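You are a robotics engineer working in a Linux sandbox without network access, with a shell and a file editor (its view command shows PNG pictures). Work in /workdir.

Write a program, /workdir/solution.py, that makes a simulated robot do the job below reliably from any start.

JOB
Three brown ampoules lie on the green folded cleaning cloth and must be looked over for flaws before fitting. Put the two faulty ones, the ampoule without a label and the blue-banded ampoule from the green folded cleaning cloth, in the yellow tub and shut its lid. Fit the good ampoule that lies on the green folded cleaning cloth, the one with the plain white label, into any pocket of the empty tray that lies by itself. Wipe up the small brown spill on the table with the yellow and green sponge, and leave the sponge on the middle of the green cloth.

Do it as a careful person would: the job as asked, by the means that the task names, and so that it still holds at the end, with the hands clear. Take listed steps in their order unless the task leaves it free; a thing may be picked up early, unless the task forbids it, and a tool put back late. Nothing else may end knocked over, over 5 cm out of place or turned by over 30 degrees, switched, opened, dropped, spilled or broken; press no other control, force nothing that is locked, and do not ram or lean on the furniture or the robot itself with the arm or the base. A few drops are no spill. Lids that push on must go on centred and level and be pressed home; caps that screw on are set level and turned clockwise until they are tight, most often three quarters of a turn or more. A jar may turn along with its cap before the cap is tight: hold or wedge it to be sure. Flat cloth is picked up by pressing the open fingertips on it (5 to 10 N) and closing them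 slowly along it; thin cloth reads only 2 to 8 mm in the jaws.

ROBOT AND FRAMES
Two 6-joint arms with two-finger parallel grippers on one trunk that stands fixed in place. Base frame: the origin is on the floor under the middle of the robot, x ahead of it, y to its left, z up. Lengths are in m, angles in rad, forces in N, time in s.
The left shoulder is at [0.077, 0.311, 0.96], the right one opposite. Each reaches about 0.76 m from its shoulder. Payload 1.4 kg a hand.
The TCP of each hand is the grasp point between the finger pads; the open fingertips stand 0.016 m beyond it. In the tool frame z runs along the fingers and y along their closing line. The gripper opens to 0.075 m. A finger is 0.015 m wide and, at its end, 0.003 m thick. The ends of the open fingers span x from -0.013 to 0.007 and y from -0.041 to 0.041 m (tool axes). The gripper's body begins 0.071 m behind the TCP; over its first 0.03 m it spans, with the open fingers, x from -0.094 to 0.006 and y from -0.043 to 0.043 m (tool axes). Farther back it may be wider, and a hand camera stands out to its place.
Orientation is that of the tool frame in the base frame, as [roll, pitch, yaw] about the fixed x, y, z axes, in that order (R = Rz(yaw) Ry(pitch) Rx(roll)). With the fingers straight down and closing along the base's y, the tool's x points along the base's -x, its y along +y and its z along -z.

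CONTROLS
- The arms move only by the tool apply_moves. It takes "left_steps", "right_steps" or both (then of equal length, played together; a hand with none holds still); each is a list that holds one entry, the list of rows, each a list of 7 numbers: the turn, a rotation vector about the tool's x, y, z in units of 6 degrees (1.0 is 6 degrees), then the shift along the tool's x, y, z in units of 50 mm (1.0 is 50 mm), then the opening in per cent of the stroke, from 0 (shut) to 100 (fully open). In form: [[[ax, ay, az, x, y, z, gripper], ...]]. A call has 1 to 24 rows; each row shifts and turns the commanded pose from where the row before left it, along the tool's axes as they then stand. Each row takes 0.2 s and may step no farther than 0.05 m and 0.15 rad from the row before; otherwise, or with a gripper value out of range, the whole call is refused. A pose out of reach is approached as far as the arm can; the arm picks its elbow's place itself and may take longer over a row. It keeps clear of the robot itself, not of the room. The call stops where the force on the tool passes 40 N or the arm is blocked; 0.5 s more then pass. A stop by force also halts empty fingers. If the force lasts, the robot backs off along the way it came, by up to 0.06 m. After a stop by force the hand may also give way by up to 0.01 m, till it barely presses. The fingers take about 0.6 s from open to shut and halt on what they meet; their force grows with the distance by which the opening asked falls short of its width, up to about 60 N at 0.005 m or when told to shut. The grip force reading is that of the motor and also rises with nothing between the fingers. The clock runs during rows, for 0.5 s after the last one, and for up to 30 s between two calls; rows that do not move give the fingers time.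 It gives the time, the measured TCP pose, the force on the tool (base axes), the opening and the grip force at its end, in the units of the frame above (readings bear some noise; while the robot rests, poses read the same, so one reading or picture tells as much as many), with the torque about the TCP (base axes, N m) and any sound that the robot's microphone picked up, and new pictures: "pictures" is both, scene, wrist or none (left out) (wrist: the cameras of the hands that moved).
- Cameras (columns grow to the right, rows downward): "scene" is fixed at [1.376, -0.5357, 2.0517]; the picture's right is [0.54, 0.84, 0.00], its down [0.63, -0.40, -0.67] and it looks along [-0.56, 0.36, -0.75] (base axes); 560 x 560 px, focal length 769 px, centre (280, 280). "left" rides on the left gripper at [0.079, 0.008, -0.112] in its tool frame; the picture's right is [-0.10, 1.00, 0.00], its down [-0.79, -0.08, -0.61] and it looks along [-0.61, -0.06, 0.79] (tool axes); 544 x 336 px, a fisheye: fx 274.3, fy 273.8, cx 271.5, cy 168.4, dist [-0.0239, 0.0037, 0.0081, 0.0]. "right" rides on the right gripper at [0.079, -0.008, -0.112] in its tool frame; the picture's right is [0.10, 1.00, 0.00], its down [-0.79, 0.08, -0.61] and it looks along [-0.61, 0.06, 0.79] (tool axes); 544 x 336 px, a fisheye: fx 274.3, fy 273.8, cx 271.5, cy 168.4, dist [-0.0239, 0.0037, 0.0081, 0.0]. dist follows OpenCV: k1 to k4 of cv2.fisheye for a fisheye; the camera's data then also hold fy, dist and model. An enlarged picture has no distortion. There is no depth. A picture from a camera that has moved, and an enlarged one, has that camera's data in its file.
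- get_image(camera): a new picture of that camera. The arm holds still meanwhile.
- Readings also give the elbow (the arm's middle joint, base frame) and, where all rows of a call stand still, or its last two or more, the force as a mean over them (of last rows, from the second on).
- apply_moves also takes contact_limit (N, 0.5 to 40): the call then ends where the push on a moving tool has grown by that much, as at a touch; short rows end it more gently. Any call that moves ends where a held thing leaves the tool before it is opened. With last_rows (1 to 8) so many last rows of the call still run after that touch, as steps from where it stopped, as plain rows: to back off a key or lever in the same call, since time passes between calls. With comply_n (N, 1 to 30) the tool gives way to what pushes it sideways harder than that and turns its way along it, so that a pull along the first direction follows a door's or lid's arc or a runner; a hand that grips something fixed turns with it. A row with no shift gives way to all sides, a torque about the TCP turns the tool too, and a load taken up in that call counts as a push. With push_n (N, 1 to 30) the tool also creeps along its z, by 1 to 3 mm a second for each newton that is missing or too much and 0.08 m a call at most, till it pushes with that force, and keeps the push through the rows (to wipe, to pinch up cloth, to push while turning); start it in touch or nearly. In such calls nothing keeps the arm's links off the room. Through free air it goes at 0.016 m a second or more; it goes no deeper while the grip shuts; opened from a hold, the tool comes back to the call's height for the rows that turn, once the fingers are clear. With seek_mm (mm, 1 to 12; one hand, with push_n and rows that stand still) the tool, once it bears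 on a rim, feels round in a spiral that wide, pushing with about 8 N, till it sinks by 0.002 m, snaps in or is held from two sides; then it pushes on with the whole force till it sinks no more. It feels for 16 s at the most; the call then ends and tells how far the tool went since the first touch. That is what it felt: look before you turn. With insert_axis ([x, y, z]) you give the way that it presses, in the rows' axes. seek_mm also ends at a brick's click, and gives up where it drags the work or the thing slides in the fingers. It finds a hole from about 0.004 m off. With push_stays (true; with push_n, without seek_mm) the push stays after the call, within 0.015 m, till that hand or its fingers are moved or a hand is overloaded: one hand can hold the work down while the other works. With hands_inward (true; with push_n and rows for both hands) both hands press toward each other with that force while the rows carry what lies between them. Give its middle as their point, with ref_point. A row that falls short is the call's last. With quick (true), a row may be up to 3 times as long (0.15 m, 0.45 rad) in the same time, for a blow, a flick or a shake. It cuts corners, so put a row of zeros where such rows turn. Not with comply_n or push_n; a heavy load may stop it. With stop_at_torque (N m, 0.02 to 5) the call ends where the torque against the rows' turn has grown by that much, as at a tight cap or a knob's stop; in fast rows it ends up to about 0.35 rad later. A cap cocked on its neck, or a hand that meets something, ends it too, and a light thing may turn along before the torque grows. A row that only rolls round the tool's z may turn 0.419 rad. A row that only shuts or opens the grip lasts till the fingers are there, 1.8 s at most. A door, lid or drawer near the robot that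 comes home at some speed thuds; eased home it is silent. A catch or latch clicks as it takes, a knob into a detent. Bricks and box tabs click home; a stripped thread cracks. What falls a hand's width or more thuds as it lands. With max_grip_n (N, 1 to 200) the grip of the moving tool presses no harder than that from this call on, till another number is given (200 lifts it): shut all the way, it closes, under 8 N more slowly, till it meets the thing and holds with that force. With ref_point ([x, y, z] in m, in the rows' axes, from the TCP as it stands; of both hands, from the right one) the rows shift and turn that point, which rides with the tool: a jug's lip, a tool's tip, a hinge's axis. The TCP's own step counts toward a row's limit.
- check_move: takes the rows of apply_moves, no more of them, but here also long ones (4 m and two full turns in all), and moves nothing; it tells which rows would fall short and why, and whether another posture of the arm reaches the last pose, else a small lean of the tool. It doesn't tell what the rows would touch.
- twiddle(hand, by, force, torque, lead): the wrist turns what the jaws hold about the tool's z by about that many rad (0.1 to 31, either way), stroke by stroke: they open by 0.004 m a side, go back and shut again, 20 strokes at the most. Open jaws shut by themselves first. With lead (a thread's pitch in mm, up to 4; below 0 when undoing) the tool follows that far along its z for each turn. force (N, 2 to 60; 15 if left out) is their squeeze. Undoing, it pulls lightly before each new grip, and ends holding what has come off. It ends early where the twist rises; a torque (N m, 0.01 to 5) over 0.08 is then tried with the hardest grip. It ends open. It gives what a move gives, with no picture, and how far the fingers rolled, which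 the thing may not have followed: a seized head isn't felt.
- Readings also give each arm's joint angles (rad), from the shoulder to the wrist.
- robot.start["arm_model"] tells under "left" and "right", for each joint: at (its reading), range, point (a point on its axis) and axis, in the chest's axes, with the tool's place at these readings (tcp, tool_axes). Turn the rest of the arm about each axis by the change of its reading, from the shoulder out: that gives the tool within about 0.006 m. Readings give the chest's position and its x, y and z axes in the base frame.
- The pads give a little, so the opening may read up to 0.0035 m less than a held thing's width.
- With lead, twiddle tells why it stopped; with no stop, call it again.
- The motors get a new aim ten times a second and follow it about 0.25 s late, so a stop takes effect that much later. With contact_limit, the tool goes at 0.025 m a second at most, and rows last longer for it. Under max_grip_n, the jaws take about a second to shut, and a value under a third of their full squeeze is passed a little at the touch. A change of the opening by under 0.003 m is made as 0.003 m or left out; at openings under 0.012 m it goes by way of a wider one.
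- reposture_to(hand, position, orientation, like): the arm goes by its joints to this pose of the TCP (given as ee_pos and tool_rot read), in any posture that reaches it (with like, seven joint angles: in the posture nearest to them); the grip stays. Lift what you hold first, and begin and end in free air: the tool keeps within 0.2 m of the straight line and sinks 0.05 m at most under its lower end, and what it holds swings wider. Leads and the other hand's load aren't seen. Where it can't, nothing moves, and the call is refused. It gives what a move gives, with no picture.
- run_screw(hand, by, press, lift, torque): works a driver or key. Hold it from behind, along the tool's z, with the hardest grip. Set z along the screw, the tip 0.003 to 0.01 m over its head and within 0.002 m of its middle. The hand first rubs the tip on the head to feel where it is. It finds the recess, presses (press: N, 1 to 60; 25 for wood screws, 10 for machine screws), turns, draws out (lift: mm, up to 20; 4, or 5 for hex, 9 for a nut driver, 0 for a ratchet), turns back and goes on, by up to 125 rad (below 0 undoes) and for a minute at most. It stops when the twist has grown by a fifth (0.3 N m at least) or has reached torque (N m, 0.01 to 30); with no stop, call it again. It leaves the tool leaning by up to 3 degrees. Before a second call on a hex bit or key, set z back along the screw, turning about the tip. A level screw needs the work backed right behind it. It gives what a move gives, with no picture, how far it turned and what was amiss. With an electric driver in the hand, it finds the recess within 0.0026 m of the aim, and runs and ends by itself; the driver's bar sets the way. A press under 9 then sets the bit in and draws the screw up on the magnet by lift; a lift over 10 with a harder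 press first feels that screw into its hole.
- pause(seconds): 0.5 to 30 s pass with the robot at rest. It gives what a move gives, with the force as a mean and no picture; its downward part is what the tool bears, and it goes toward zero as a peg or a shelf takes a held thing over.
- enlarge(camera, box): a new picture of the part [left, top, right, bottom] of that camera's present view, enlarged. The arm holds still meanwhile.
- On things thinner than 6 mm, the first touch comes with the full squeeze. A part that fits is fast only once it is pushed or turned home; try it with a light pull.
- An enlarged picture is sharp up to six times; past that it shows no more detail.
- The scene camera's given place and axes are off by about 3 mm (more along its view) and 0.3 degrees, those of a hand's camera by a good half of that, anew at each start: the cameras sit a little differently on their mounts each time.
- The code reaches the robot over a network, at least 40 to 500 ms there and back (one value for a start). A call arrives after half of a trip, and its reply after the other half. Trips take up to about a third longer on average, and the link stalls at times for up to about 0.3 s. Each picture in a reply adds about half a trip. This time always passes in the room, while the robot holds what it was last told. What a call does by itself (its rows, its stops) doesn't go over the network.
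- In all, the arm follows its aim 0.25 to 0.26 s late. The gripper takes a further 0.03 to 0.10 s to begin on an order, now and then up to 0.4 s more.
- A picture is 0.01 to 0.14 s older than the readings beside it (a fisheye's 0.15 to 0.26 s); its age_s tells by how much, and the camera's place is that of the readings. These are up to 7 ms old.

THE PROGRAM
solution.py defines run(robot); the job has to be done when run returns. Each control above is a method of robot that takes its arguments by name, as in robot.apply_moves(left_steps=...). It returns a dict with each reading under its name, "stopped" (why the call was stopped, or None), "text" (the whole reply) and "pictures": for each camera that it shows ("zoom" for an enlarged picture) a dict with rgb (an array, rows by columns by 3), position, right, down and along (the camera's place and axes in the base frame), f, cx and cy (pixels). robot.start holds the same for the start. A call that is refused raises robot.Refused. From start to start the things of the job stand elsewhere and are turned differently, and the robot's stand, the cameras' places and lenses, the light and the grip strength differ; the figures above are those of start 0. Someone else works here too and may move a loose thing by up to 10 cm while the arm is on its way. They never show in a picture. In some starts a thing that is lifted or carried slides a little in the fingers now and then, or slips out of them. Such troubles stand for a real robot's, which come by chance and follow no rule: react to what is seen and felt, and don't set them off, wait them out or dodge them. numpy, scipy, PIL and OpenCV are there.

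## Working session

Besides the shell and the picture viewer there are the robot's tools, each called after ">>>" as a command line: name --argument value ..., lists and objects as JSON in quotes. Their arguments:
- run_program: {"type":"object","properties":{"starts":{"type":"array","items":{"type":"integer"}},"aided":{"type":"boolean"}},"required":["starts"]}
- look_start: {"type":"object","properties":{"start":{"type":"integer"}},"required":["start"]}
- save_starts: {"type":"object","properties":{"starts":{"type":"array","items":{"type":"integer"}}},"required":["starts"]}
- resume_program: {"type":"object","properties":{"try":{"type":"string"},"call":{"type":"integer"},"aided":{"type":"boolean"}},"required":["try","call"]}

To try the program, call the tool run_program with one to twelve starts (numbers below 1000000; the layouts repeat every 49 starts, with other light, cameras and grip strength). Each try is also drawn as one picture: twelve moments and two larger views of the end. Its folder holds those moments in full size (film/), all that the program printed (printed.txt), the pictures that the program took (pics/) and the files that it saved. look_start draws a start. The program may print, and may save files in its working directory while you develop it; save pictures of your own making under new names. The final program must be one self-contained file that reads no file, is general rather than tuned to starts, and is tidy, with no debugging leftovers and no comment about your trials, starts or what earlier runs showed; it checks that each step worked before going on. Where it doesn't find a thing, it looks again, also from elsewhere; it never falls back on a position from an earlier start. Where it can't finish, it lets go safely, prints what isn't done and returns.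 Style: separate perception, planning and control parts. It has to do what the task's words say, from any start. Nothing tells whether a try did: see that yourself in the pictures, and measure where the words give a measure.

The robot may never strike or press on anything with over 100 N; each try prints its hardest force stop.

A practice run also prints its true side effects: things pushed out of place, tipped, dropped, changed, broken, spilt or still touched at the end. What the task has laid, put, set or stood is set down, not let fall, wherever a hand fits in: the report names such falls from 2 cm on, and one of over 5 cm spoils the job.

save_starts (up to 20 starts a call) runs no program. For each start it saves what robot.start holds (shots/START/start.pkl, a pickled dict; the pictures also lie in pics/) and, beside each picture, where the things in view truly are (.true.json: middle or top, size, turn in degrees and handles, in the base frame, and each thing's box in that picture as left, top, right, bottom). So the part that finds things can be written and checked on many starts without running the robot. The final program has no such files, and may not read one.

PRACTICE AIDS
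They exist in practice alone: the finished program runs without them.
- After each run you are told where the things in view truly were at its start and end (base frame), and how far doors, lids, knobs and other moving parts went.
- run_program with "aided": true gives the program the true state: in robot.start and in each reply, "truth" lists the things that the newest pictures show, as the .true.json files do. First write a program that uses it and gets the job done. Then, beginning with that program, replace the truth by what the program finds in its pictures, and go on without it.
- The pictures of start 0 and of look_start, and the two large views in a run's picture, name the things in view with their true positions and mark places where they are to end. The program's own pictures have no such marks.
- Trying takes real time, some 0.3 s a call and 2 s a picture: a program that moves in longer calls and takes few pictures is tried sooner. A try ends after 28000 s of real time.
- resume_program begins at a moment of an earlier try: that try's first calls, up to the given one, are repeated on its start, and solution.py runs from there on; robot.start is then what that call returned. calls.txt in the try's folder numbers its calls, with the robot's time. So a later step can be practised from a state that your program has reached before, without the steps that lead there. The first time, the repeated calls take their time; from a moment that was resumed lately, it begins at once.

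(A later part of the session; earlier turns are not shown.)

```bash
cd /workdir && cat src/e_planning.py src/f_control.py
```

```text
# =============================================================================
# Planning: reach, clearance and routes
# =============================================================================

JAWS = {"ampoule": 0.028, "sponge": STROKE}        # opening for the approach
TUB_JAWS = 0.019
HOVER = 0.055
ROOMY = 0.032                                      # clearance kept on the way between places
HEEL = 0.0239                                      # from an ampoule's middle to the edge of its foot
WIPE_PATH = np.array([[0, 0], [0, 1], [0, -1], [1, -1], [1, 1], [-1, 1], [-1, -1], [0, -1], [0, 1], [0, -1], [0, 0]])
WIPE_HALF = (0.014, 0.034)


@dataclass(frozen=True)
class Plan:
    """Key poses of an action. `held` is the pose, in the tool's axes, that a grasped thing will have."""
    cost: float = np.inf
    poses: np.ndarray = None
    held: np.ndarray = None

    def __bool__(self):
        return bool(np.isfinite(self.cost))


def boxes_of(thing):
    """A thing as boxes: (pose, half sizes)."""
    def box(half, low, high, x=0.0, y=0.0, parent=np.eye(4)):
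        return thing.pose @ parent @ frame([x, y, (low + high) / 2]), np.array([*half, (high - low) / 2])

    if thing.kind == "tub":
        (x, y), wall, lid = TUB_HALF, TUB_WALL / 2, lid_frame(thing.lid)
        return ([box((wall, y), 0, TUB_HEIGHT, x=side * (x - wall)) for side in (1, -1)]
                + [box((x, wall), 0, TUB_HEIGHT, y=side * (y - wall)) for side in (1, -1)]
                + [box((length / 2, half_width), 0, LID_THICKNESS, x=length / 2, parent=lid)
                   for length, half_width in ((LID_LENGTH, LID_HALF_WIDTH), (TAB_LENGTH, TAB_HALF_WIDTH))])
    sizes = {"cloth": (CLOTH_HALF, 0, CLOTH_HEIGHT), "sponge": (SPONGE_HALF, 0, SPONGE_HEIGHT),
             "tray": (TRAY_HALF, 0, TRAY_HEIGHT), "ampoule": ((0.025, AMPOULE_RADIUS), -AMPOULE_RADIUS, AMPOULE_RADIUS)}
    return [box(*sizes[thing.kind])] if thing.kind in sizes else []


def skin_of(kind):
    """Points on a thing that can be carried, in its own axes."""
    if kind == "sponge":
        return np.vstack([rim_of(SPONGE_HALF, z, 0.015) for z in (0, SPONGE_HEIGHT)])
    return revolved([(-0.025, 0.005), (-0.012, 0.005), (0.0, 0.005), (0.012, 0.003), (0.025, 0.002)], 4)


def hull_of(opening, kind=None, held=None):
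    """The hand and its load as rows of x, y, z (tool axes), radius, and 1 for the parts that do the touching."""
    def balls(points, radius, front=0):
        points = np.asarray(points, float)
        doubt = 0.05 * np.linalg.norm(points - TIP_IN_TOOL, axis=1) * (1 - front)     # the tilt is never exact
        return np.column_stack([points, radius + doubt, np.full(len(points), front)])

    rows = [balls(finger_points(side, opening, 0.01), 0.0, 1) for side in (1, -1)]
    rows += [balls(palm_points(0.025), 0.002), balls(lattice([-0.044], [0], [-0.11, -0.14, -0.166]), 0.031),
             balls(lattice([-0.086], [-0.02, 0.02], [-0.098]), 0.014),
             balls(lattice(span(-0.01, 0.06, 0.018), [0], [-0.117]), 0.014), balls([[0.085, 0, -0.12]], 0.024)]
    if kind:
        rows.append(balls(carry(held, skin_of(kind)), 0.0, 1))
    return np.vstack(rows)


class Planner:
    """Plans for one arm, among the things as they are known."""

    FURNITURE = [("table", frame([0.72, 0.0, TABLE_Z - 0.1]), np.array([0.48, 1.0, 0.1])),
                 ("shelf", frame([0.03, 0.0, 0.895]), np.array([0.13, 0.5, 0.025])),
                 ("trunk", frame([0.03, 0.0, 0.45]), np.array([0.127, 0.25, 0.45]))]
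    CLUTTER = 0.012         # extra height above the table for all but the fingers and their load

    def __init__(self, hand, slant, things):
        self.hand, self.slant, self.things = hand, slant, things
        self.boxes = self.FURNITURE + [(name, *box) for name, thing in things.items() for box in boxes_of(thing)]

    def joints(self, poses):
        return solve_arm(self.hand, true_pose(poses, -self.slant))

    def strain(self, poses):
        """A cost for nearing the joints' limits; infinite out of reach."""
        margin = joint_margin(self.joints(poses))
        return np.where(margin < 0, np.inf, 12 * np.maximum(0.3 - margin, 0) ** 2)

    def gaps(self, points):
        """For each box, its name and the points' signed distances from it."""
        points = points.astype(np.float32)
        for name, pose, half in self.boxes:
            axes = pose[:3, :3].astype(np.float32)
            x, y, z = (np.abs(points @ axes[:, k] - float(pose[:3, 3] @ axes[:, k])) - float(half[k]) for k in range(3))
            outside = np.sqrt(np.maximum(x, 0) ** 2 + np.maximum(y, 0) ** 2 + np.maximum(z, 0) ** 2)
            yield name, outside + np.minimum(np.maximum(np.maximum(x, y), z), 0)

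    def clearance(self, poses, hull, touching=()):
        """The arm's least distance from anything; fingers and load may meet what `touching` names."""
        flat = poses.reshape(-1, 4, 4)
        elbow, knuckle, across, _ = arm_links(self.hand, solve_arm(self.hand, flat))
        arm = np.stack([knuckle, 0.7 * knuckle + 0.3 * elbow, carry(flat, WRIST_IN_TOOL) - 0.055 * across], axis=1)
        radius, front = np.append(hull[:, 3], [0.05, 0.045, 0.045]), np.append(hull[:, 4], [0, 0, 0])
        least = np.full(len(flat), np.inf)
        for name, gap in self.gaps(np.concatenate([carry(flat, hull[:, :3]), arm], axis=1)):
            allowance = radius + self.CLUTTER * (1 - front) * (name == "table") - front * (name in touching)
            least = np.minimum(least, (gap - allowance.astype(np.float32)).min(axis=1))
        return least.reshape(poses.shape[:-2])

    def cheapest(self, poses, costs, hull, wanted, touching=(), least=0.004):
        """Of candidates (each a row of key poses), the index and the full cost of the best."""
        costs = costs + self.strain(poses).max(axis=1)
        chosen, best = 0, np.inf
        for batch in np.array_split(np.argsort(costs), len(costs) // 40 + 1):
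            if costs[batch[0]] >= best:
                break
            gap = self.clearance(poses[batch], hull, touching).min(axis=1)
            total = costs[batch] + np.where(gap < least, np.inf, 4 * np.maximum(1 - gap / wanted, 0) ** 2)
            if total.min() < best:
                chosen, best = batch[total.argmin()], total.min()
        return chosen, best

    def best_of(self, poses, *demands, **options):
        chosen, cost = self.cheapest(poses, *demands, **options)
        return Plan(cost, poses[chosen])

    def sweep(self, start, goal, step):
        """Poses from start (left out) to goal with every joint turning evenly."""
        first, last = self.joints(start), self.joints(goal)
        distance, angle = gap_between(start, goal)
        count = int(np.ceil(max(1.15 * distance / step, angle / 0.11, np.abs(last - first).max() / 0.13, 1)))
        joints = first + np.arange(1, count + 1)[:, None] / count * (last - first)
        return true_pose(arm_links(self.hand, joints)[3], self.slant)

    def route(self, start, goal, hull, step):
        """The shortest way that draws out, swings over and goes in with room to spare; None if there is none."""
        def ways_out(pose):
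            ways = [shifted(pose, rise * UP - back * pose[:3, 2])
                    for rise in (0, 0.025, 0.055, 0.1, 0.15, 0.2) for back in (0, 0.035, 0.08)]
            return [pose] + [way for way in ways[1:] if np.isfinite(self.strain(way))]

        def length(corners):
            return np.linalg.norm(np.diff(tip_of(np.array([start, *corners, goal])), axis=0), axis=1) @ [1.2, 1, 1.2]

        end_gaps = self.clearance(np.array([start, goal]), hull)
        best, least_lack = None, 0.7 * ROOMY
        for out, over in sorted(((a, b) for a in ways_out(start) for b in ways_out(goal)), key=length):
            path = np.concatenate([line_between(start, out, step)[:None if out is not start else 0],
                                   self.sweep(out, over, step),
                                   line_between(over, goal, step)[:None if over is not goal else 0]])
            dense = np.concatenate([path, (path + np.concatenate([[start], path[:-1]])) / 2])
            away = np.linalg.norm(tip_of(dense)[:, None] - tip_of(np.array([start, goal])), axis=-1)
            gap = self.clearance(dense, hull)
            lack = np.max(np.minimum(ROOMY, (end_gaps + 0.25 * away).min(axis=1)) - gap)
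            if lack < least_lack and gap.min() > min(0.004, end_gaps.min() - 0.002):
                best, least_lack = path, lack
                if lack < 0.002:
                    break
        return best


# =============================================================================
# Planning: the poses for each action
# =============================================================================

def raised(poses, *heights):
    """For each pose, a row of key poses at these heights above it."""
    return np.stack([shifted(poses, np.multiply.outer(height, UP)) for height in heights], axis=-3)


def plan_view(planner, point, distance, hull, target=None, yaw=None, aside=False):
    """A pose from which the hand's camera looks down on a point, past the fingers and past other things.

    With `aside` the point appears beside a bulky load.
    """
    ahead = bearing(planner.hand, point)
    turns, tilts, scales, sides = lattice(np.radians(np.arange(-90, 91, 15)), np.radians(np.arange(-5, 56, 6)),
                                          [1, 1.25], [-0.6, 0.6] if aside else [0]).T
    lens, aim = np.array([0.079, 0, -0.112]), unit(np.array([-0.42, 0, 0.91]) + sides[:, None] * [0, 1, 0])
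    rotations = tool_rotation(ahead + turns, tilts)
    poses = frame(point - np.einsum("nij,nj->ni", rotations, lens + distance * scales[:, None] * aim), rotations)
    sight = point + np.linspace(0.1, 0.8, 12)[:, None, None] * (carry(poses, lens) - point)
    hidden = sum(ramp(-gap.min(axis=0), -0.035, 0) for name, gap in planner.gaps(sight) if name == "tub" != target)
    costs = 2 * np.abs(tilts - 0.1) + np.abs(wrap(ahead + turns - (ahead if yaw is None else yaw))) + scales + hidden
    return planner.best_of(poses[:, None], costs, hull, 0.045, least=0.02)


def grasp_choices(thing):
    """Ways to grip a thing: tool poses, the thing's pose in the hand once the jaws have aligned it, and costs."""
    if thing.kind == "ampoule":
        flip, twist, tilt, lean, along = lattice([0, 180], span(-30, 30, 10), span(6, 42, 6), [-8, 0, 8], [-0.003]).T
        height, costs = -0.0037, np.abs(tilt - 8) / 25 + (twist / 18) ** 2 + (lean / 8) ** 2
    else:
        flip, twist, tilt, lean, along = lattice([0, 180], span(-12, 12, 6), span(0, 48, 6), span(-16, 16, 4),
                                                 span(-0.02, 0.02, 0.01)).T
        height = 0.011 + STROKE / 2 * np.abs(np.sin(np.radians(lean))) * 0.5
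        costs = np.abs(tilt - 18) / 30 + (twist / 9) ** 2 + (lean / 9) ** 2 + (along / 0.018) ** 2
    flip, twist, tilt, lean = np.radians([flip, twist, tilt, lean])
    points = carry(thing.pose, np.stack(np.broadcast_arrays(along, 0.0, height), axis=-1))
    aligned = tool_pose(points, tool_rotation(thing.yaw + flip, tilt))
    return tool_pose(points, tool_rotation(thing.yaw + flip + twist, tilt, lean)), np.linalg.inv(aligned) @ thing.pose, costs


def plan_grasp(planner, name, purpose):
    """The grasp that is best together with what follows; `purpose(planner, held)` is the cost of that."""
    thing = planner.things[name]
    poses, helds, costs = grasp_choices(thing)
    keys, hull = raised(poses, HOVER / 2, HOVER / 2, 0), hull_of(JAWS[thing.kind])
    keys[:, 0] = shifted(keys[:, 0], -0.6 * HOVER * poses[:, :3, 2])
    touching = ("table", "cloth", name) + ("tray", "tub") * (thing.ground == "plastic")
    later = Planner(planner.hand, planner.slant, {key: other for key, other in planner.things.items() if key != name})
    floor = costs + planner.strain(keys).max(axis=1)
    rough = np.column_stack([helds[:, 0, 0] / 0.02, helds[:, 2, 0] / 0.02, helds[:, 0, 3] / 0.006]).round()
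    groups = np.unique(rough, axis=0, return_inverse=True)[1].ravel()
    best = Plan()
    for group in sorted(set(groups), key=lambda g: floor[groups == g].min()):
        members = np.flatnonzero(groups == group)
        if floor[members].min() >= best.cost - 0.2:
            break
        chosen, cost = planner.cheapest(keys[members], costs[members], hull, 0.015, touching)
        if cost < best.cost:
            held = helds[members[chosen]]
            best = min(best, Plan(cost + purpose(later, held), keys[members[chosen]], held), key=lambda plan: plan.cost)
    return best


def plan_tub_release(planner, held):
    """Poses above the tub and as deep inside it as the hand fits with its ampoule."""
    tub, hull = planner.things["tub"], hull_of(TUB_JAWS, "ampoule", held)
    turns, tilts, leans, depths = lattice(np.radians(span(-75, 75, 15)), np.radians(span(0, 80, 10)),
                                          np.radians([-20, 0, 20]), span(-0.015, 0.069, 0.012)).T
    rotations = tool_rotation(bearing(planner.hand, tub.position) + turns - tub.yaw, tilts, leans)
    points = (hull[:, :3] - TIP_IN_TOOL) @ np.swapaxes(rotations, 1, 2)
    inside = (points[..., 2] - depths[:, None] < 0.008) & (hull[:, 4] > 0)
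    inside[:, -len(skin_of("ampoule")):] = True
    room = np.subtract(TUB_HALF, TUB_WALL)
    low = -room - np.where(inside[..., None], points[..., :2], np.inf).min(axis=1)
    high = room - np.where(inside[..., None], points[..., :2], -np.inf).max(axis=1)
    spare, middle = (high - low) / 2, (high + low) / 2
    toward = unit((SHOULDER_AXIS[planner.hand] - tub.position) @ tub.pose[:3, :2])
    places = np.concatenate([middle + share * np.maximum(spare - 0.012, 0) * np.clip(2 * toward, -1, 1) for share in (0, 1)])
    rotations, depths, lowest = (np.concatenate([values] * 2) for values in (rotations, depths, points[..., 2][:, hull[:, 4] > 0].min(axis=1)))
    poses = tub.pose @ tool_pose(np.column_stack([places, TUB_HEIGHT - depths]), rotations)
    fall = TUB_HEIGHT - depths + lowest - TUB_WALL
    costs = np.tile(np.where(spare.min(axis=1) < 0.008, np.inf, np.abs(leans) + 0.3 * np.abs(turns)), 2)
    costs = costs + np.maximum(fall - 0.02, 0) / 0.025 + np.where(fall < 0.01, np.inf, 0) + np.repeat([0, 0.3], len(turns))
    rise = np.maximum(depths - lowest + 0.022, 0)
    return planner.best_of(raised(poses, rise, rise / 2, 0 * rise), costs, hull, 0.014)


def plan_lid_push(planner, goal):
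    """Shut fingertips that come in behind the lid and lead it round its hinge to the angle `goal`."""
    tub, hull = planner.things["tub"], hull_of(0.0)
    yaws, tilts, leans = lattice(np.radians(span(-100, 100, 12.5)), np.radians(span(0, 80, 10)), np.radians(span(-60, 60, 20))).T
    rotations = tool_rotation(bearing(planner.hand, tub.position) + yaws, tilts, leans)
    index, out, aside = lattice(np.arange(len(yaws)), [0.054, 0.068], [-0.034, -0.017, 0, 0.017, 0.034]).T
    index, fingers = index.astype(int), hull[hull[:, 4] > 0, :3] - TIP_IN_TOOL

    def pushing(angle, chosen, gap=0.0):
        """Poses that just touch the lid at an angle, and how far the touch is from being square."""
        lid = tub.pose @ lid_frame(angle)
        x, y, z = np.moveaxis(fingers @ np.swapaxes(rotations[index[chosen]], 1, 2) @ lid[:3, :3], -1, 0)
        on_lid = (x + out[chosen, None] < TAB_LENGTH) & (np.abs(y + aside[chosen, None]) < LID_HALF_WIDTH + 0.004)
        on_lid &= (x + out[chosen, None] < LID_LENGTH + 0.004) | (np.abs(y + aside[chosen, None]) < TAB_HALF_WIDTH + 0.008)
        lead = np.where(on_lid, -z, 0)
        tips = np.column_stack([out[chosen], aside[chosen], LID_THICKNESS + lead.max(axis=1) + gap])
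        return tool_pose(carry(lid, tips), rotations[index[chosen]]), (lead / (np.hypot(x, y) + 0.012)).max(axis=1)

    usable = np.flatnonzero(np.isfinite(planner.strain(
        tool_pose(carry(tub.pose @ lid_frame(tub.lid), np.column_stack([out, aside, 0 * out])), rotations[index]))))
    if not len(usable):
        return Plan()
    behind = pushing(tub.lid, usable, 0.018)[0]
    arc, slips = zip(*(pushing(angle, usable) for angle in np.linspace(tub.lid, goal, 4)))
    poses = np.stack([shifted(behind, -0.045 * behind[:, :3, 2]), behind, *arc], axis=1)
    costs = 6 * np.max(slips, axis=0) ** 2 + (aside[usable] / 0.04) ** 2 + (0.068 - out[usable]) / 0.03
    costs += (0.4 * np.abs(yaws) + 0.5 * np.abs(leans) + (1.5 if goal == 0 else 0.3) * tilts)[index[usable]]
    swung = Planner(planner.hand, planner.slant, {**planner.things, "tub": replace(tub, lid=0.0)})
    order = np.argsort(costs + planner.strain(poses).max(axis=1))[:600]
    entry = planner.clearance(poses[order, :2], hull).min(axis=1)
    costs = costs[order] + np.where(entry < 0.008, np.inf, 4 * np.maximum(1 - entry / 0.016, 0) ** 2)
    chosen, cost = swung.cheapest(poses[order, 2:5], costs + planner.strain(poses[order]).max(axis=1), hull, 0.015)
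    best = usable[order[chosen:chosen + 1]]
    arc = [pushing(angle, best)[0][0] for angle in span(tub.lid, goal, 0.12)]
    return Plan(cost, np.array([*poses[order[chosen], :2], *arc]))


def heel_of(pose):
    """The lowest point of an ampoule that slopes down toward its foot."""
    axis = pose[:3, 0]
    return pose[:3, 3] - HEEL * axis - 0.005 * unit(UP - axis[2] * axis)


def seat_pose(tray, heel, slope):
    """An ampoule that slopes down along the pockets, with its lowest point at `heel` in the tray's axes."""
    pose = frame(np.zeros(3), turn([0, -slope, 0]))
    return tray.pose @ shifted(pose, heel - heel_of(pose))


def choose_pocket(planner, held):
    """The pocket and the ampoule's slope that the arm serves most easily, and the cost of that."""
    if held[0, 0] > 0:                      # the foot has to point at the camera
        return None, None, np.inf
    pockets, slopes = lattice(POCKETS, np.radians([22, 18, 14])).T
    poses = np.array([seat_pose(planner.things["tray"], [-0.028, pocket, 0.004], slope)
                      for pocket, slope in zip(pockets, slopes)]) @ np.linalg.inv(held)
    costs = (pockets / 0.06) ** 2 + 15 * (slopes.max() - slopes)
    chosen, cost = planner.cheapest(raised(poses, 0.03, 0), costs, hull_of(0.016, "ampoule", held), 0.015, ("table", "tray"))
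    return pockets[chosen], slopes[chosen], cost


def plan_wipe(planner, held):
    """A pose above the spill, then the corners of the sponge's way over it."""
    spill, turns = planner.things["spill"], np.radians(span(-105, 105, 15))
    yaws = bearing(planner.hand, spill.position) + turns + np.pi * (held[0, 0] > 0)
    way = frame([[0, 0, 0.035], *np.column_stack([WIPE_PATH * WIPE_HALF, np.zeros(len(WIPE_PATH))])])
    keys = frame(spill.position, turn(yaws[:, None] * UP))[:, None] @ way @ np.linalg.inv(held)
    return planner.best_of(keys, 0.4 * np.abs(turns), hull_of(0.04, "sponge", held), 0.02, ("table",))


def plan_laying(planner, kind, held, places, yaw=None):
    """Poses above and at the first-rate one of `places` (rows of x, y, z, cost), the thing turned near `yaw`."""
    index, yaws, slopes = lattice(np.arange(len(places)), np.radians(np.arange(0, 360, 15)), np.radians([-10, -5, 0, 5, 10])).T
    places = np.asarray(places)[index.astype(int)]
    rotations = turn(yaws[:, None] * UP) @ turn(slopes[:, None] * [0, 1, 0])
    lift = 0.04 * np.abs(slopes) if kind == "sponge" else AMPOULE_RADIUS + 0.02 * np.abs(slopes)
    poses = frame(places[:, :3] + lift[:, None] * UP, rotations) @ np.linalg.inv(held)
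    costs = places[:, 3] + 6 * np.abs(slopes) + 0.3 * np.abs(planner.joints(poses)[:, 5])
    if yaw is not None:
        costs += 2 * np.abs(wrap(yaws - yaw, SYMMETRY[kind]))
    return planner.best_of(raised(poses, 0.035, 0), costs, hull_of(JAWS[kind], kind, held), 0.02, ("table", "cloth"))


# =============================================================================
# Control: moving the arms and taking pictures
# =============================================================================

JOINT_FRICTION = np.array([0.003, 0.013, 0.010, 0.006, 0.005, 0.005])      # rad of command lost to friction


class Trouble(Exception):
    """A step did not go as planned."""


class Slipped(Trouble):
    """The load has left the fingers."""


class Link:
    """The connection to the robot, with its newest reading and the sounds that it has heard."""

    def __init__(self, robot):
        self.robot, self.reading, self.sounds, self.at_rest = robot, dict(robot.start), "", True

    def call(self, name, **arguments):
        try:
            reply = getattr(self.robot, name)(**arguments)
        except self.robot.Refused as refusal:
            raise Trouble(f"the robot refused a call ({refusal})") from refusal
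        self.at_rest = name != "apply_moves"
        if "left_ee_pos" in reply:
            self.reading = reply
        self.sounds += " ".join(line for line in reply["text"].splitlines() if "heard" in line)
        return reply

    def scene(self):
        return Shot(self.call("get_image", camera="scene")["pictures"]["scene"])


class Arm:
    """One arm. It takes and gives true poses; `slant` tells how far its readings were last seen to be off."""

    def __init__(self, link, hand):
        self.link, self.hand, self.slant = link, hand, np.zeros(3)
        self.aim, self.aim_known = self.reading, True       # the robot's commanded pose, tracked row by row
        self.width = self.opening                           # the commanded opening
        self.load = None                                    # (name, kind, pose in the tool's axes)
        self.fisheye = Camera(link.reading["pictures"][hand])
        self.mount = np.linalg.inv(self.reading) @ self.fisheye.pose

    @property
    def reading(self):
        values = self.link.reading
        return frame(values[self.hand + "_ee_pos"], Rotation.from_euler("xyz", values[self.hand + "_tool_rot"]).as_matrix())

    @property
    def pose(self):
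        return true_pose(self.reading, self.slant)

    @property
    def opening(self):
        return self.link.reading[self.hand + "_opening"]

    @property
    def hull(self):
        return hull_of(max(self.opening, 0.0), *(self.load[1:] if self.load else ()))

    def holds(self, kind):
        low, high = {"ampoule": (0.006, 0.0135), "sponge": (0.012, 0.068)}[kind]
        return low < self.opening < high

    def _send(self, aims, **options):
        """Play commanded poses as rows. Returns whether all of them were within reach."""
        percent = float(np.clip(100 * self.width / STROKE, 0, 100))
        for first in range(0, len(aims), 24):
            chain = np.array([self.aim, *aims[first:first + 24]])
            steps = np.linalg.inv(chain[:-1]) @ chain[1:]
            rows = np.column_stack([np.degrees(turn_of(steps[:, :3, :3])) / 6, steps[:, :3, 3] / 0.05, [percent] * len(steps)])
            reply = self.link.call("apply_moves", **{self.hand + "_steps": [rows.tolist()]}, **options)
            short = any("out of reach" in key for key in reply)
            self.aim = self.reading if reply["stopped"] or short else chain[-1]
            self.aim_known &= not (reply["stopped"] or short)
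            if self.load and ("left the tool" in (reply["stopped"] or "") or not self.holds(self.load[1])):
                raise Slipped(f"the {self.load[1]} slipped from the fingers")
            if reply["stopped"]:
                raise Trouble(f"the {self.hand} arm was stopped ({reply['stopped']})")
            if short:
                return False
        return True

    def follow(self, poses):
        """Lead the tool through poses, aiming each joint beyond them by what friction will take."""
        start = now = solve_arm(self.hand, self.reading)
        slack = solve_arm(self.hand, self.aim) - now
        limit = np.clip(np.abs(slack), JOINT_FRICTION, 1.8 * JOINT_FRICTION)
        low, high = np.where(slack < 0, -limit, -JOINT_FRICTION), np.where(slack > 0, limit, JOINT_FRICTION)
        aims = [self.aim]
        for joints in solve_arm(self.hand, true_pose(np.asarray(poses), -self.slant)):
            slack, now = np.clip(slack + 8 * (joints - now), low, high), joints
            aims.extend(line_between(aims[-1], arm_links(self.hand, joints + slack)[3], 0.04, 0.14))
        known = self.aim_known
        reached = self._send(aims[1:])
        if reached and not known and np.abs(now - start).max() > 0.1:
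            self.aim, self.aim_known = arm_links(self.hand, solve_arm(self.hand, self.reading) + slack)[3], True
        return reached

    def move(self, goal, step=0.015):
        return self.follow(line_between(self.pose, goal, step))

    def settle(self, goal, tolerance=0.0015, tries=3):
        """Move straight to a pose and correct until the fingertips read within the tolerance."""
        for _ in range(tries):
            if np.linalg.norm(tip_of(self.pose) - tip_of(goal)) < tolerance and gap_between(self.pose, goal)[1] < 0.03:
                break
            self.move(goal, 0.01)

    def lower(self, start, depth, lag=0.004, step=0.003, until=lambda: False):
        """Feel down from a pose until the tool trails by `lag`. Returns whether it met something."""
        for drop in span(step, depth, step):
            goal = shifted(start, -drop * UP)
            self.follow([goal])
            if until() or (tip_of(self.pose) - tip_of(goal))[2] > lag:
                return True
        return False

    def grip(self, width, force=None):
        """Set the jaws, waiting until they are there."""
        self.width = width
        self._send([self.aim], **({} if force is None else {"max_grip_n": force}))

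    def release(self, width):
        self.load = None
        self.grip(width)

    def look(self, point=None, radius=None, masked=True):
        """A picture from the hand's camera: the whole of it, or enlarged to show `radius` around a point."""
        if not self.link.at_rest:
            self.link.call("pause", seconds=0.5)
        if point is None:
            picture = self.link.call("get_image", camera=self.hand)["pictures"][self.hand]
        else:
            lens, size = self.pose @ self.mount, self.fisheye.size
            half = min(self.fisheye.focal[0] * np.arctan(radius / np.linalg.norm(point - lens[:3, 3])), size[1] / 2 - 1)
            centre = np.clip(self.fisheye.project(point, lens), half, size - half - 1)
            box = [int(edge) for edge in (*(centre - half), *(centre + half))]
            picture = self.link.call("enlarge", camera=self.hand, box=box)["pictures"]["zoom"]
        own = [finger_points(side, self.opening, 0.02) for side in (1, -1)] + [palm_points(0.02)]
        if self.load:
            own.append(carry(self.load[2], 1.1 * skin_of(self.load[1])))
        shot = Shot(picture, self.reading, [carry(self.reading, points) for points in own] if masked else ())
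        shot.take_slant(self.slant)
        return shot
```

```bash
cd /workdir && cat src/g_job.py; cat tools/debug.py; cat build.sh
```

```text
# =============================================================================
# The job: getting about, finding, picking and laying
# =============================================================================

GRIP_FORCE = 15
PARKING = {"left": [0.26, 0.47, 0.99], "right": [0.26, -0.47, 0.99]}
SURVEY_POINTS = [("right", [0.47, -0.24]), ("left", [0.45, 0.1]), ("right", [0.45, -0.05]), ("right", [0.58, -0.36]),
                 ("left", [0.58, 0.0]), ("left", [0.45, 0.28])]


class Worker:
    """The skills that the steps of the job share."""

    def __init__(self, robot):
        self.link, self.world = Link(robot), World()
        self.arms = {hand: Arm(self.link, hand) for hand in HANDS}
        self.things = self.world.things

    def planner(self, arm):
        return Planner(arm.hand, arm.slant, self.things)

    def best_arm(self, plan_with):
        """The arm with the cheapest plan, and that plan."""
        return min(((arm, plan_with(self.planner(arm))) for arm in self.arms.values()), key=lambda pair: pair[1].cost)

    def nearest_arm(self, point):
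        return min(self.arms.values(), key=lambda arm: np.linalg.norm(point - SHOULDER_AXIS[arm.hand]))

    def go(self, arm, goal):
        distance, angle = gap_between(arm.pose, goal)
        if distance > 0.003 or angle > 0.03:
            path = self.planner(arm).route(arm.pose, goal, arm.hull, 0.02 if arm.load else 0.03)
            if path is None or not arm.follow(path) and gap_between(arm.pose, goal)[0] > 0.015:
                raise Trouble(f"the {arm.hand} arm found no clear way")

    def park(self, arm):
        goal = tool_pose(PARKING[arm.hand], tool_rotation(bearing(arm.hand, PARKING[arm.hand]), 0.0))
        if gap_between(arm.pose, goal)[0] > 0.05:
            self.go(arm, goal)

    def travel(self, arm, goal):
        """Go to a pose by a clear way, with the other arm out of the work area."""
        self.park(next(other for other in self.arms.values() if other is not arm))
        self.go(arm, goal)

    def view(self, arm, point, distance, target=None, yaw=None):
        """Bring a hand's camera to bear on a point. Returns whether it could."""
        bulky = bool(arm.load) and arm.load[1] == "sponge"
        plan = plan_view(self.planner(arm), point, distance, arm.hull, target, yaw, bulky)
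        if plan:
            self.travel(arm, plan.poses[0])
        return bool(plan)

    def glance(self, arm, target=None, lid_moved=False):
        """Look from where the hand is. Returns whether the target was seen."""
        shot = arm.look()
        seen = self.world.observe(shot, target, lid_moved)
        arm.slant = shot.slant
        return target in seen

    def survey(self, names):
        """Search the whole work area, with the fixed camera and then with the hands. Returns what is missing."""
        missing = self.world.survey(self.link.scene(), names)
        for hand, place in SURVEY_POINTS:
            arm = self.arms[hand]
            if missing and self.view(arm, np.append(place, TABLE_Z), 0.4):
                missing = self.world.survey(arm.look(), missing)
        return missing

    def inspect(self, arm, name, lid_moved=False):
        """Look at a thing from close by; if it is not there, from other sides and then everywhere."""
        height, distance = {"tub": (0.09, 0.3), "cloth": (0.02, 0.3)}.get(name, (0.0, 0.25))
        for attempt, (scale, swing) in enumerate(((1, 0), (1.25, 0.7), (1.25, -0.7), (1, 0), (1.25, 0.7))):
            if name not in self.things or attempt == 3:
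                if self.survey([name]):
                    break
            elif attempt:
                self.world.notice_moves(self.link.scene())
            point = self.things[name].position + height * UP
            if self.view(arm, point, scale * distance, name, bearing(arm.hand, point) + swing):
                if self.glance(arm, name, lid_moved):
                    return
        raise Trouble(f"the {name} was not found")

    def spot(self, arm, label, near, reach):
        """Look from where the hand is for the ampoules around a place. Returns whether this one was seen."""
        shot = arm.look(near, reach + 0.03)
        seen = self.world.observe_ampoules(shot, near, reach, label)
        arm.slant = shot.slant
        return seen

    def find_ampoule(self, label):
        """Look an ampoule over where it should be, then from other sides and farther round."""
        last = self.things.pop(label, self.things["cloth"]).position
        around = [last + [0.1 * x, 0.1 * y, 0] for x, y in ((0, -1), (0, 1), (-0.8, 0), (1, 0))]
        looks = [(last, 0.23, 0), (last, 0.32, 0.7), (None, 0.26, 0), (last, 0.32, -0.7), *((p, 0.3, 0) for p in around)]
        for point, distance, swing in looks:
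            if point is None:
                self.inspect(self.nearest_arm(self.things["cloth"].position), "cloth")
                point = self.things["cloth"].position
            arm, point = self.nearest_arm(point), np.append(point[:2], TABLE_Z + CLOTH_HEIGHT)
            if self.view(arm, point, distance, yaw=bearing(arm.hand, point) + swing):
                self.glance(arm)
                if self.spot(arm, label, point, 0.42 * distance):
                    return True
        return False

    def locate(self, name):
        if name in NAMES:
            self.inspect(self.nearest_arm(self.things.get(name, self.things["tub"]).position), name)
        elif not self.find_ampoule(name):
            raise Trouble("the ampoule was not found")

    def pick(self, arm, name, purpose):
        """Hover over a thing, look at it again, grip it and lift it."""
        kind = self.things[name].kind
        self.park(next(other for other in self.arms.values() if other is not arm))
        arm.grip(JAWS[kind])
        for looks in range(4):
            plan = plan_grasp(self.planner(arm), name, purpose)
            if not plan:
                raise Trouble(f"no grasp on the {kind} is within reach")
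            distance, angle = gap_between(arm.pose, plan.poses[0])
            if looks and distance < 0.02 and angle < 0.25:
                break
            self.travel(arm, plan.poses[0])
            if not (self.glance(arm, name) if kind == "sponge" else self.spot(arm, name, self.things[name].position, 0.04)):
                raise Trouble(f"the {kind} is no longer where it was")
        else:
            raise Trouble(f"the {kind} keeps moving")
        grasp = plan.poses[-1]
        arm.move(shifted(grasp, (0.02 if kind == "ampoule" else 0.035) * UP))
        if kind == "ampoule":
            arm.settle(shifted(grasp, 0.012 * UP), 0.002)
            arm.lower(shifted(grasp, 0.012 * UP), 0.033)
        else:
            arm.settle(shifted(grasp, 0.03 * UP), 0.002)
            arm.move(grasp, 0.008)
        arm.grip(0.0, GRIP_FORCE)
        if not arm.holds(kind):
            arm.grip(JAWS[kind])
            arm.move(plan.poses[0])
            raise Trouble(f"the grip missed the {kind}")
        arm.load = (name, kind, plan.held)
        del self.things[name]
        arm.move(shifted(grasp, 0.025 * UP), 0.008)

    def lay(self, arm, plan):
        """Set the load down until it bears, let go and draw back."""
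        name, kind, held = arm.load
        self.travel(arm, plan.poses[0])
        arm.settle(shifted(plan.poses[-1], 0.01 * UP), 0.003)
        arm.lower(shifted(plan.poses[-1], 0.01 * UP), 0.033)
        self.leave(arm, arm.pose @ held)
        arm.release(JAWS[kind])
        arm.move(shifted(arm.pose, HOVER * UP), 0.01)

    def leave(self, arm, pose):
        """Note where the load has been left or has fallen."""
        name, kind, _ = arm.load
        on_cloth = self.world.covers("cloth", pose[:3, 3])
        height = TABLE_Z + CLOTH_HEIGHT * on_cloth + AMPOULE_RADIUS * (kind == "ampoule")
        self.things[name] = Thing(kind, np.append(pose[:2, 3], height), np.arctan2(pose[1, 0], pose[0, 0]),
                                  ground="cloth" if on_cloth else "table")

    def lay_aside(self, arm):
        """Lay the load on a bare place that suits both arms, pointing away from the robot."""
        name, kind, held = arm.load
        places = self.world.free_places(self.link.scene(), 0.065 if kind == "sponge" else 0.042, name)
        reaches = np.linalg.norm(places[:, None, :2] - [axis[:2] for axis in SHOULDER_AXIS.values()], axis=-1)
        costs = 15 * np.maximum(reaches.max(axis=1), 0.48)
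        plan = Plan()
        if len(places):
            plan = plan_laying(self.planner(arm), kind, held, np.column_stack([places, costs])[np.argsort(costs)[:60]], 0.0)
        if not plan:
            raise Trouble(f"there is no free place for the {kind}")
        self.lay(arm, plan)

    def fetch(self, name, purpose, prepare=lambda arm: None):
        """Take a thing in the hand that suits `purpose`, by way of a handier place if no grasp does.

        `prepare(arm)` is called while that hand is still empty.
        """
        holder = next((arm for arm in self.arms.values() if arm.load), None)
        if holder and holder.load[0] == name and np.isfinite(purpose(self.planner(holder), holder.load[2])):
            return holder
        if holder:
            self.lay_aside(holder)
        for _ in range(3):
            self.locate(name)
            arm, plan = self.best_arm(lambda planner: plan_grasp(planner, name, purpose))
            if plan:
                prepare(arm)
                self.pick(arm, name, purpose)
                return arm
            arm, plan = self.best_arm(lambda planner: plan_grasp(planner, name, lambda *_: 0.0))
            self.pick(arm, name, lambda *_: 0.0)
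            self.lay_aside(arm)
        raise Trouble("no arm can carry it there")

    def recover(self, trouble):
        """After trouble: note what has fallen and draw the hands back from whatever they are near."""
        for arm in self.arms.values():
            if arm.load and isinstance(trouble, Slipped):
                self.leave(arm, arm.pose @ arm.load[2])
                arm.load = None
            if self.planner(arm).clearance(arm.pose, arm.hull) < 0.015:
                ways = np.array([shifted(arm.pose, 0.03 * way) for way in (UP, unit(UP - arm.pose[:3, 2]), -arm.pose[:3, 2])])
                arm.move(ways[np.argmax(self.planner(arm).clearance(ways, arm.hull))], 0.01)


# =============================================================================
# The job: its steps
# =============================================================================

class Job(Worker):
    ATTEMPTS = 5

    def __init__(self, robot):
        super().__init__(robot)
        self.tub_seen_by = None

    def take_stock(self):
        missing = self.world.survey(self.link.scene(), NAMES)
        for arm in self.arms.values():
            self.park(arm)
        missing = missing and self.survey(missing)
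        if {"cloth", "tub", "tray"} & set(missing):
            raise Trouble("not found: " + ", ".join(missing))

    def inspect_tub(self, arm, lid_moved=False):
        self.inspect(arm, "tub", lid_moved)
        self.tub_seen_by = arm

    def tub_is_below(self, arm):
        """From over the tub: whether it stands where it was seen. Its place is trued up to this posture."""
        shot, tub = arm.look(), self.things["tub"]
        (fitted,), (quality,), slant = refine(shot, [tub])
        if quality < 0.4 or np.linalg.norm(fitted.position - tub.position) > 0.025:
            return False
        self.things["tub"], arm.slant = replace(fitted, lid=tub.lid), slant
        return True

    def discard(self, label):
        """Lower a faulty ampoule into the tub as far as the hand fits, and let it go."""
        arm = self.fetch(label, lambda planner, held: plan_tub_release(planner, held).cost,
                         lambda arm: arm is self.tub_seen_by or self.inspect_tub(arm))
        for looks in range(4):
            before, plan = self.things["tub"], plan_tub_release(self.planner(arm), arm.load[2])
            if not plan:
                raise Trouble("the tub is out of reach")
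            self.travel(arm, plan.poses[0])
            if self.tub_is_below(arm):
                break
            self.inspect_tub(arm)
            if looks and np.linalg.norm(self.things["tub"].position - before.position) < 0.01:
                self.travel(arm, plan.poses[0])
                break
        else:
            raise Trouble("the tub keeps moving")
        poses = self.things["tub"].pose @ np.linalg.inv(before.pose) @ plan.poses
        arm.settle(poses[0], 0.003)
        try:
            arm.move(poses[-1], 0.008)
        except Slipped:
            if not self.world.covers("tub", (arm.pose @ arm.load[2])[:3, 3]):
                raise
        arm.release(TUB_JAWS)
        self.link.call("pause", seconds=0.5)
        arm.move(poses[0], 0.012)

    def shut_lid(self):
        """Lead the lid over with the shut fingertips, then press it down until its catch takes."""
        def next_goal():
            return np.radians(60) if self.things["tub"].lid > np.radians(80) else 0.0

        clicked, presses = False, 0
        for _ in range(7):
            if not clicked:
                arm, _ = self.best_arm(lambda planner: plan_lid_push(planner, next_goal()))
            self.inspect_tub(arm, lid_moved=True)
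            tub, goal = self.things["tub"], next_goal()
            if clicked and tub.lid < 0.45 or presses >= 3 and tub.lid < 0.1:
                self.things["tub"] = replace(tub, lid=0.0)
                return
            plan = plan_lid_push(self.planner(arm), goal)
            clicked = bool(plan) and self.push_lid(arm, plan, goal, 0.009 + 0.003 * min(presses, 2))
            presses += bool(plan) and goal == 0
        raise Trouble("the lid did not shut")

    def push_lid(self, arm, plan, goal, lag):
        """Carry out one push; a shut lid is pressed until the tool trails by `lag`. Returns whether it clicked."""
        arm.grip(0.0, GRIP_FORCE)
        self.travel(arm, plan.poses[0])
        arm.settle(plan.poses[0], 0.004)
        arm.move(plan.poses[1], 0.012)
        self.things["tub"] = replace(self.things["tub"], lid=goal)
        self.link.sounds = ""
        if goal > 0:
            arm.follow(plan.poses[2:])
            outward = (self.things["tub"].pose @ lid_frame(goal))[:3, 2]
            arm.move(shifted(arm.pose, 0.015 * outward))
            arm.move(shifted(arm.pose, -0.02 * arm.pose[:3, 2]))
            return False
        above = shifted(plan.poses[-1], 0.012 * UP)
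        arm.follow([*(pose for pose in plan.poses[2:] if pose[2, 3] > above[2, 3]), above])
        if "click" not in self.link.sounds:
            arm.lower(above, 0.027 + lag, lag, until=lambda: "click" in self.link.sounds)
        arm.move(shifted(arm.pose, 0.035 * UP))
        return "click" in self.link.sounds

    def sight_tray(self, arm):
        """Look closely at the tray below the hand."""
        shot = arm.look(self.things["tray"].position, 0.12)
        found = self.world.sight(shot, {"tray": self.things["tray"]}, 0.03)
        if not found:
            raise Trouble("the tray is no longer where it was")
        self.things["tray"], arm.slant = found["tray"], shot.slant

    def sight_heel(self, arm):
        """Look at the tray and the held ampoule. Returns the ampoule's lowest point in the tray's axes."""
        name, kind, held = arm.load
        self.sight_tray(arm)
        fitted, quality = fit_held(arm.look((arm.pose @ held)[:3, 3], 0.032, masked=False), held)
        if quality > 0.5:
            arm.load = (name, kind, fitted)
        return heel_of(np.linalg.inv(self.things["tray"].pose) @ arm.pose @ arm.load[2])

    def lead_into_pocket(self, arm, pocket, slope):
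        """Line the ampoule's foot up by eye and dip it into a pocket, close to its end. Returns the pocket."""
        entry = -0.0213

        def goal(height):
            return seat_pose(self.things["tray"], [entry, pocket, height], slope) @ np.linalg.inv(arm.load[2])

        for look in range(20):
            along, across, height = self.sight_heel(arm)
            if height < 0.009:
                pocket = POCKETS[np.argmin(np.abs(POCKETS - across))]
            ahead, aside, slack = along - entry, abs(across - pocket), 1 + 0.03 * look
            if height < 0.0052 and aside < 0.002 and ahead < 0.0018 * slack:
                return pocket
            square = gap_between(arm.pose, goal(height))[1] < 0.05
            if square and aside < 0.0016 * slack and abs(ahead) < 0.0018 * slack and height < 0.014:
                arm.move(goal(0.003), 0.003)
                continue
            if height < 0.007:
                arm.move(shifted(arm.pose, 0.007 * UP), 0.004)
            arm.settle(goal(0.011 if height < 0.02 else 0.013), 0.001)
        raise Trouble("the ampoule's foot did not find a pocket")

    def fit_good_ampoule(self):
        """Put the ampoule into a pocket foot first, let the rest of it sink in, and see that it lies flat."""
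        arm = self.fetch("plain", lambda planner, held: choose_pocket(planner, held)[-1],
                         lambda arm: self.inspect(arm, "tray"))
        pocket, slope, _ = choose_pocket(self.planner(arm), arm.load[2])
        self.travel(arm, seat_pose(self.things["tray"], [-0.021, pocket, 0.028], slope) @ np.linalg.inv(arm.load[2]))
        before = self.things["tray"].position
        if not self.glance(arm, "tray") or np.linalg.norm(self.things["tray"].position - before) > 0.03:
            self.inspect(arm, "tray")
            raise Trouble("the tray is no longer where it was")
        pocket, tray = self.lead_into_pocket(arm, pocket, slope), self.things["tray"]
        self.things["plain"] = Thing("ampoule", carry(tray.pose, [0, pocket, SEATED_HEIGHT]), tray.yaw, ground="plastic")
        arm.release(0.02)
        for rise in (0.035, 0.025):
            arm.move(shifted(arm.pose, rise * UP), 0.007)
            self.sight_tray(arm)
            tray = self.things["tray"]
            if lies_seated(arm.look(carry(tray.pose, [0, pocket, SEATED_HEIGHT]), 0.04), tray, pocket):
                return
        raise Trouble("the ampoule does not lie flat in its pocket")

    def sponge_cost(self, planner, held):
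        wipe = plan_wipe(planner, held).cost if "spill" in self.things else 0.0
        return wipe + min(self.plan_sponge_rest(planner, held).cost, 15.0)

    def plan_sponge_rest(self, planner, held):
        return plan_laying(planner, "sponge", held, [[*self.things["cloth"].position + CLOTH_HEIGHT * UP, 0.0]])

    def wipe(self):
        """Rub the sponge to and fro over the spill until none of it is seen."""
        if "spill" not in self.things:
            self.locate("spill")
        arm = self.fetch("sponge", self.sponge_cost, lambda arm: self.inspect(arm, "spill"))
        for _ in range(4):
            plan = plan_wipe(self.planner(arm), arm.load[2])
            if not plan:
                raise Trouble("the spill is out of reach")
            above, on = plan.poses[:2]
            self.travel(arm, above)
            arm.settle(shifted(on, 0.012 * UP), 0.003)
            if not arm.lower(shifted(on, 0.012 * UP), 0.036):
                raise Trouble("the sponge did not meet the table")
            corners = shifted(plan.poses[1:], ((tip_of(arm.pose) - tip_of(on))[2] - 0.004) * UP)
            arm.follow(np.concatenate([line_between(a, b, 0.01) for a, b in zip(corners, corners[1:])]))
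            arm.move(above, 0.01)
            if self.spill_is_gone(arm):
                del self.things["spill"]
                return
        raise Trouble("some of the spill is left")

    def spill_is_gone(self, arm):
        spill = self.things["spill"]
        for swing in (0.0, 0.8, -0.8):
            if self.view(arm, spill.position, 0.24, yaw=bearing(arm.hand, spill.position) + swing):
                area, middle, in_view = spill_left(arm.look(spill.position, 0.12), spill)
                if area > 2e-5:
                    self.things["spill"] = replace(spill, position=middle)
                    return False
                if in_view:
                    return True
        return False

    def rest_sponge(self):
        """Lay the sponge on the middle of the cloth and see that it lies there."""
        arm = self.fetch("sponge", lambda planner, held: self.plan_sponge_rest(planner, held).cost)
        self.inspect(arm, "cloth")
        plan = self.plan_sponge_rest(self.planner(arm), arm.load[2])
        if not plan:
            raise Trouble("the cloth is out of reach")
        self.lay(arm, plan)
        self.locate("sponge")
        if np.linalg.norm((self.things["sponge"].position - self.things["cloth"].position)[:2]) > 0.025:
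            raise Trouble("the sponge lies off the middle of the cloth")

    def attempt(self, step):
        """Carry out a step, starting it again after trouble. Returns the last trouble if it never works."""
        trouble = None
        for _ in range(self.ATTEMPTS):
            try:
                if trouble:
                    self.recover(trouble)
                step()
                return None
            except Trouble as error:
                trouble = error
                print("  trouble:", trouble)
        return trouble

    def clear_hands(self):
        for arm in self.arms.values():
            if arm.load:
                self.lay_aside(arm)
        for arm in self.arms.values():
            self.park(arm)

    def run(self):
        steps = [("find the things", self.take_stock, ()),
                 ("put the ampoule without a label in the tub", lambda: self.discard("bare"), (0,)),
                 ("put the blue-banded ampoule in the tub", lambda: self.discard("blue"), (0,)),
                 ("shut the tub's lid", self.shut_lid, (1, 2)),
                 ("fit the good ampoule into the tray", self.fit_good_ampoule, (0,)),
                 ("wipe up the spill", self.wipe, (0,)),
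                 ("leave the sponge on the middle of the cloth", self.rest_sponge, (0,)),
                 ("clear the hands", self.clear_hands, ())]
        done = set()
        for number, (words, step, needs) in enumerate(steps):
            trouble = self.attempt(step) if done.issuperset(needs) else "an earlier step is not done"
            print(f"NOT DONE: {words} ({trouble})" if trouble else f"done: {words}")
            if not trouble:
                done.add(number)


def run(robot):
    Job(robot).run()


# ---- development wrapper (never part of the final file)
import functools, pickle, time as _time, traceback
np.set_printoptions(precision=4, suppress=True, linewidth=170)
LOG = []; STATE = {'tag': '', 'truth': None, 'calls': 0}
_DBG = open('debug.txt', 'w')
def dbg(*a): print(f"[{STATE['calls']:3d}]", *a, file=_DBG, flush=True)
_call = Link.call
def call(self, name, **kw):
    r = _call(self, name, **kw); STATE['calls'] += 1
    if r.get('truth'): STATE['truth'] = r['truth']
    extra = [l[:140] for l in r['text'].split('\n') if 'heard' in l or 'out of reach' in l]
    if r.get('stopped') or extra: dbg('   !', r.get('stopped') or '', extra)
    return r
Link.call = call
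_shot = Shot.__init__
def shot_init(self, picture, wrist=None, hiding=()):
    _shot(self, picture, wrist, hiding); self.index = len(LOG)
    p = dict(picture); p['rgb'] = cv2.imencode('.png', picture['rgb'])[1]
    LOG.append(dict(tag=STATE['tag'], pic=p, wrist=wrist, hiding=hiding, truth=STATE['truth'], call=STATE['calls']))
Shot.__init__ = shot_init
_slant = Shot.take_slant
def take_slant(self, s):
    LOG[self.index].setdefault('slant', s); _slant(self, s)
Shot.take_slant = take_slant
def fmt(v):
    if isinstance(v, Thing): return f"{v.kind}{(v.position*1000).round().astype(int).tolist()} y{np.degrees(v.yaw):.0f}" + (f" lid{np.degrees(v.lid):.0f}" if v.kind == 'tub' else '')
    if isinstance(v, Arm): return v.hand[0].upper()
    if isinstance(v, Shot): return f"#{v.index}"
    if isinstance(v, Plan): return f"Plan({v.cost:.1f})"
    if isinstance(v, np.ndarray) and v.shape == (4, 4): return f"tip{(tip_of(v)*1000).round().astype(int).tolist()} t{np.degrees(np.arccos(np.clip(-v[2,2],-1,1))):.0f}"
    if isinstance(v, np.ndarray): return str((v*1000).round(1).tolist()) if v.size < 5 else 'arr'
    if isinstance(v, dict): return '{' + ', '.join(fmt(x) for x in v.values()) + '}'
    if isinstance(v, (list, tuple)): return '(' + ', '.join(fmt(x) for x in v) + ')'
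    if isinstance(v, (float, np.floating)): return f"{v:.3g}"
    if callable(v) or isinstance(v, (World, Worker, Planner)): return ''
    return str(v)
def trace(owner, name, enter=False, args=True, after=None):
    f = getattr(owner, name) if owner else globals()[name]
    @functools.wraps(f)
    def g(*a, **k):
        text = name + ' ' + (' '.join(filter(None, map(fmt, a))) if args else ' '.join(fmt(x) for x in a if isinstance(x, (Shot, Arm, str))))
        if enter: STATE['tag'] = name; dbg('>', text)
        if a and isinstance(a[0], Shot) or len(a) > 1 and isinstance(a[1], Shot):
            LOG[next(x for x in a if isinstance(x, Shot)).index].setdefault('uses', []).append((name, [dict(x.things) if isinstance(x, World) else x for x in a if not isinstance(x, Shot)]))
        r = f(*a, **k)
        if not enter: dbg('   ', text, '->', fmt(r), after(*a) if after else '')
        return r
    if owner: setattr(owner, name, g)
    else: globals()[name] = g
for n in ('take_stock', 'discard', 'shut_lid', 'push_lid', 'fit_good_ampoule', 'check_seat', 'wipe', 'rest_sponge', 'pick', 'lay', 'lay_aside', 'inspect', 'find_ampoule', 'survey', 'recover'):
    if hasattr(Job, n): trace(Job, n, True)
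def true_seat(job, arm=None):
    T = STATE['truth'] or []; am = [t for t in T if t['name'] == 'ampoule' and t['centre'][0] < 0.62]; tr = [t for t in T if t['name'] == 'empty ampoule tray' and 'centre' in t and t['centre'][2] < 0.726]
    s = ''
    if arm:
        est = carry(np.linalg.inv(job.things['tray'].pose), (arm.pose @ arm.load[2])[:3, 3]); h = arm.load[2]
        s = f"est {fmt(est)} held {fmt(h[:3,3])} {np.degrees(np.arctan2(-h[2,0],-h[0,0])):.0f}"
    if am and tr:
        true = np.subtract(am[0]['centre'], [*tr[0]['centre'][:2], 0.72]) @ turn(np.radians(tr[0]['yaw'] + 90) * UP)
        s += f" TRUE {fmt(true)} tray {fmt(np.array(tr[0]['centre'][:2]))}" + (f" ERR {fmt(true - est)}" if arm else '')
    return s
trace(Job, 'sight_heel', after=true_seat); trace(Job, 'tub_is_below'); trace(Job, 'go', after=lambda job, arm, goal: fmt(tip_of(arm.pose) - tip_of(goal)))
trace(Arm, 'lower', after=lambda arm, *a: fmt(arm.pose) + f" F{arm.link.reading[arm.hand+'_wrist_force']}"); trace(Arm, 'grip', after=lambda arm, *a: arm.opening)
trace(World, 'sight', args=False); trace(World, 'observe_ampoules', args=False, after=lambda w, *a: fmt({k: v for k, v in w.things.items() if v.kind == 'ampoule'}))
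_refine = refine
def refine(shot, things):
    r = _refine(shot, things); LOG[shot.index].setdefault('fits', []).append((things, r)); dbg('      refine', fmt(shot), [t.kind for t in things], fmt(r[1]), fmt(r[2])); return r
trace(None, 'spill_left', args=False); trace(None, 'lies_seated', args=False, after=lambda *a: true_seat(None)); trace(None, 'fit_ampoule', args=False) if 0 else None
_print = print
def print(*a, **k):
    _print(*a, **k)
    if 'file' not in k: dbg('PRINT', *a)
def MAIN(job): job.run()
def run(robot):
    t0 = _time.time()
    try: MAIN(Job(robot))
    finally:
        dbg('cpu', _time.process_time(), 'wall', _time.time() - t0)
        def plain(v):
            if isinstance(v, Thing): return ('Thing', v.kind, v.position, v.yaw, v.lid, v.ground)
            if isinstance(v, dict): return {k: plain(x) for k, x in v.items()}
            if isinstance(v, (list, tuple)): return type(v)(plain(x) for x in v)
            return v
        pickle.dump(plain(LOG), open('log.pkl', 'wb'))
#!/bin/sh
cd /workdir
if [ "$1" = final ]; then cat src/*.py > solution.py; else cat src/*.py tools/debug.py $2 > solution.py; fi
python3 -c "import ast;ast.parse(open('solution.py').read())" && wc -l solution.py
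```

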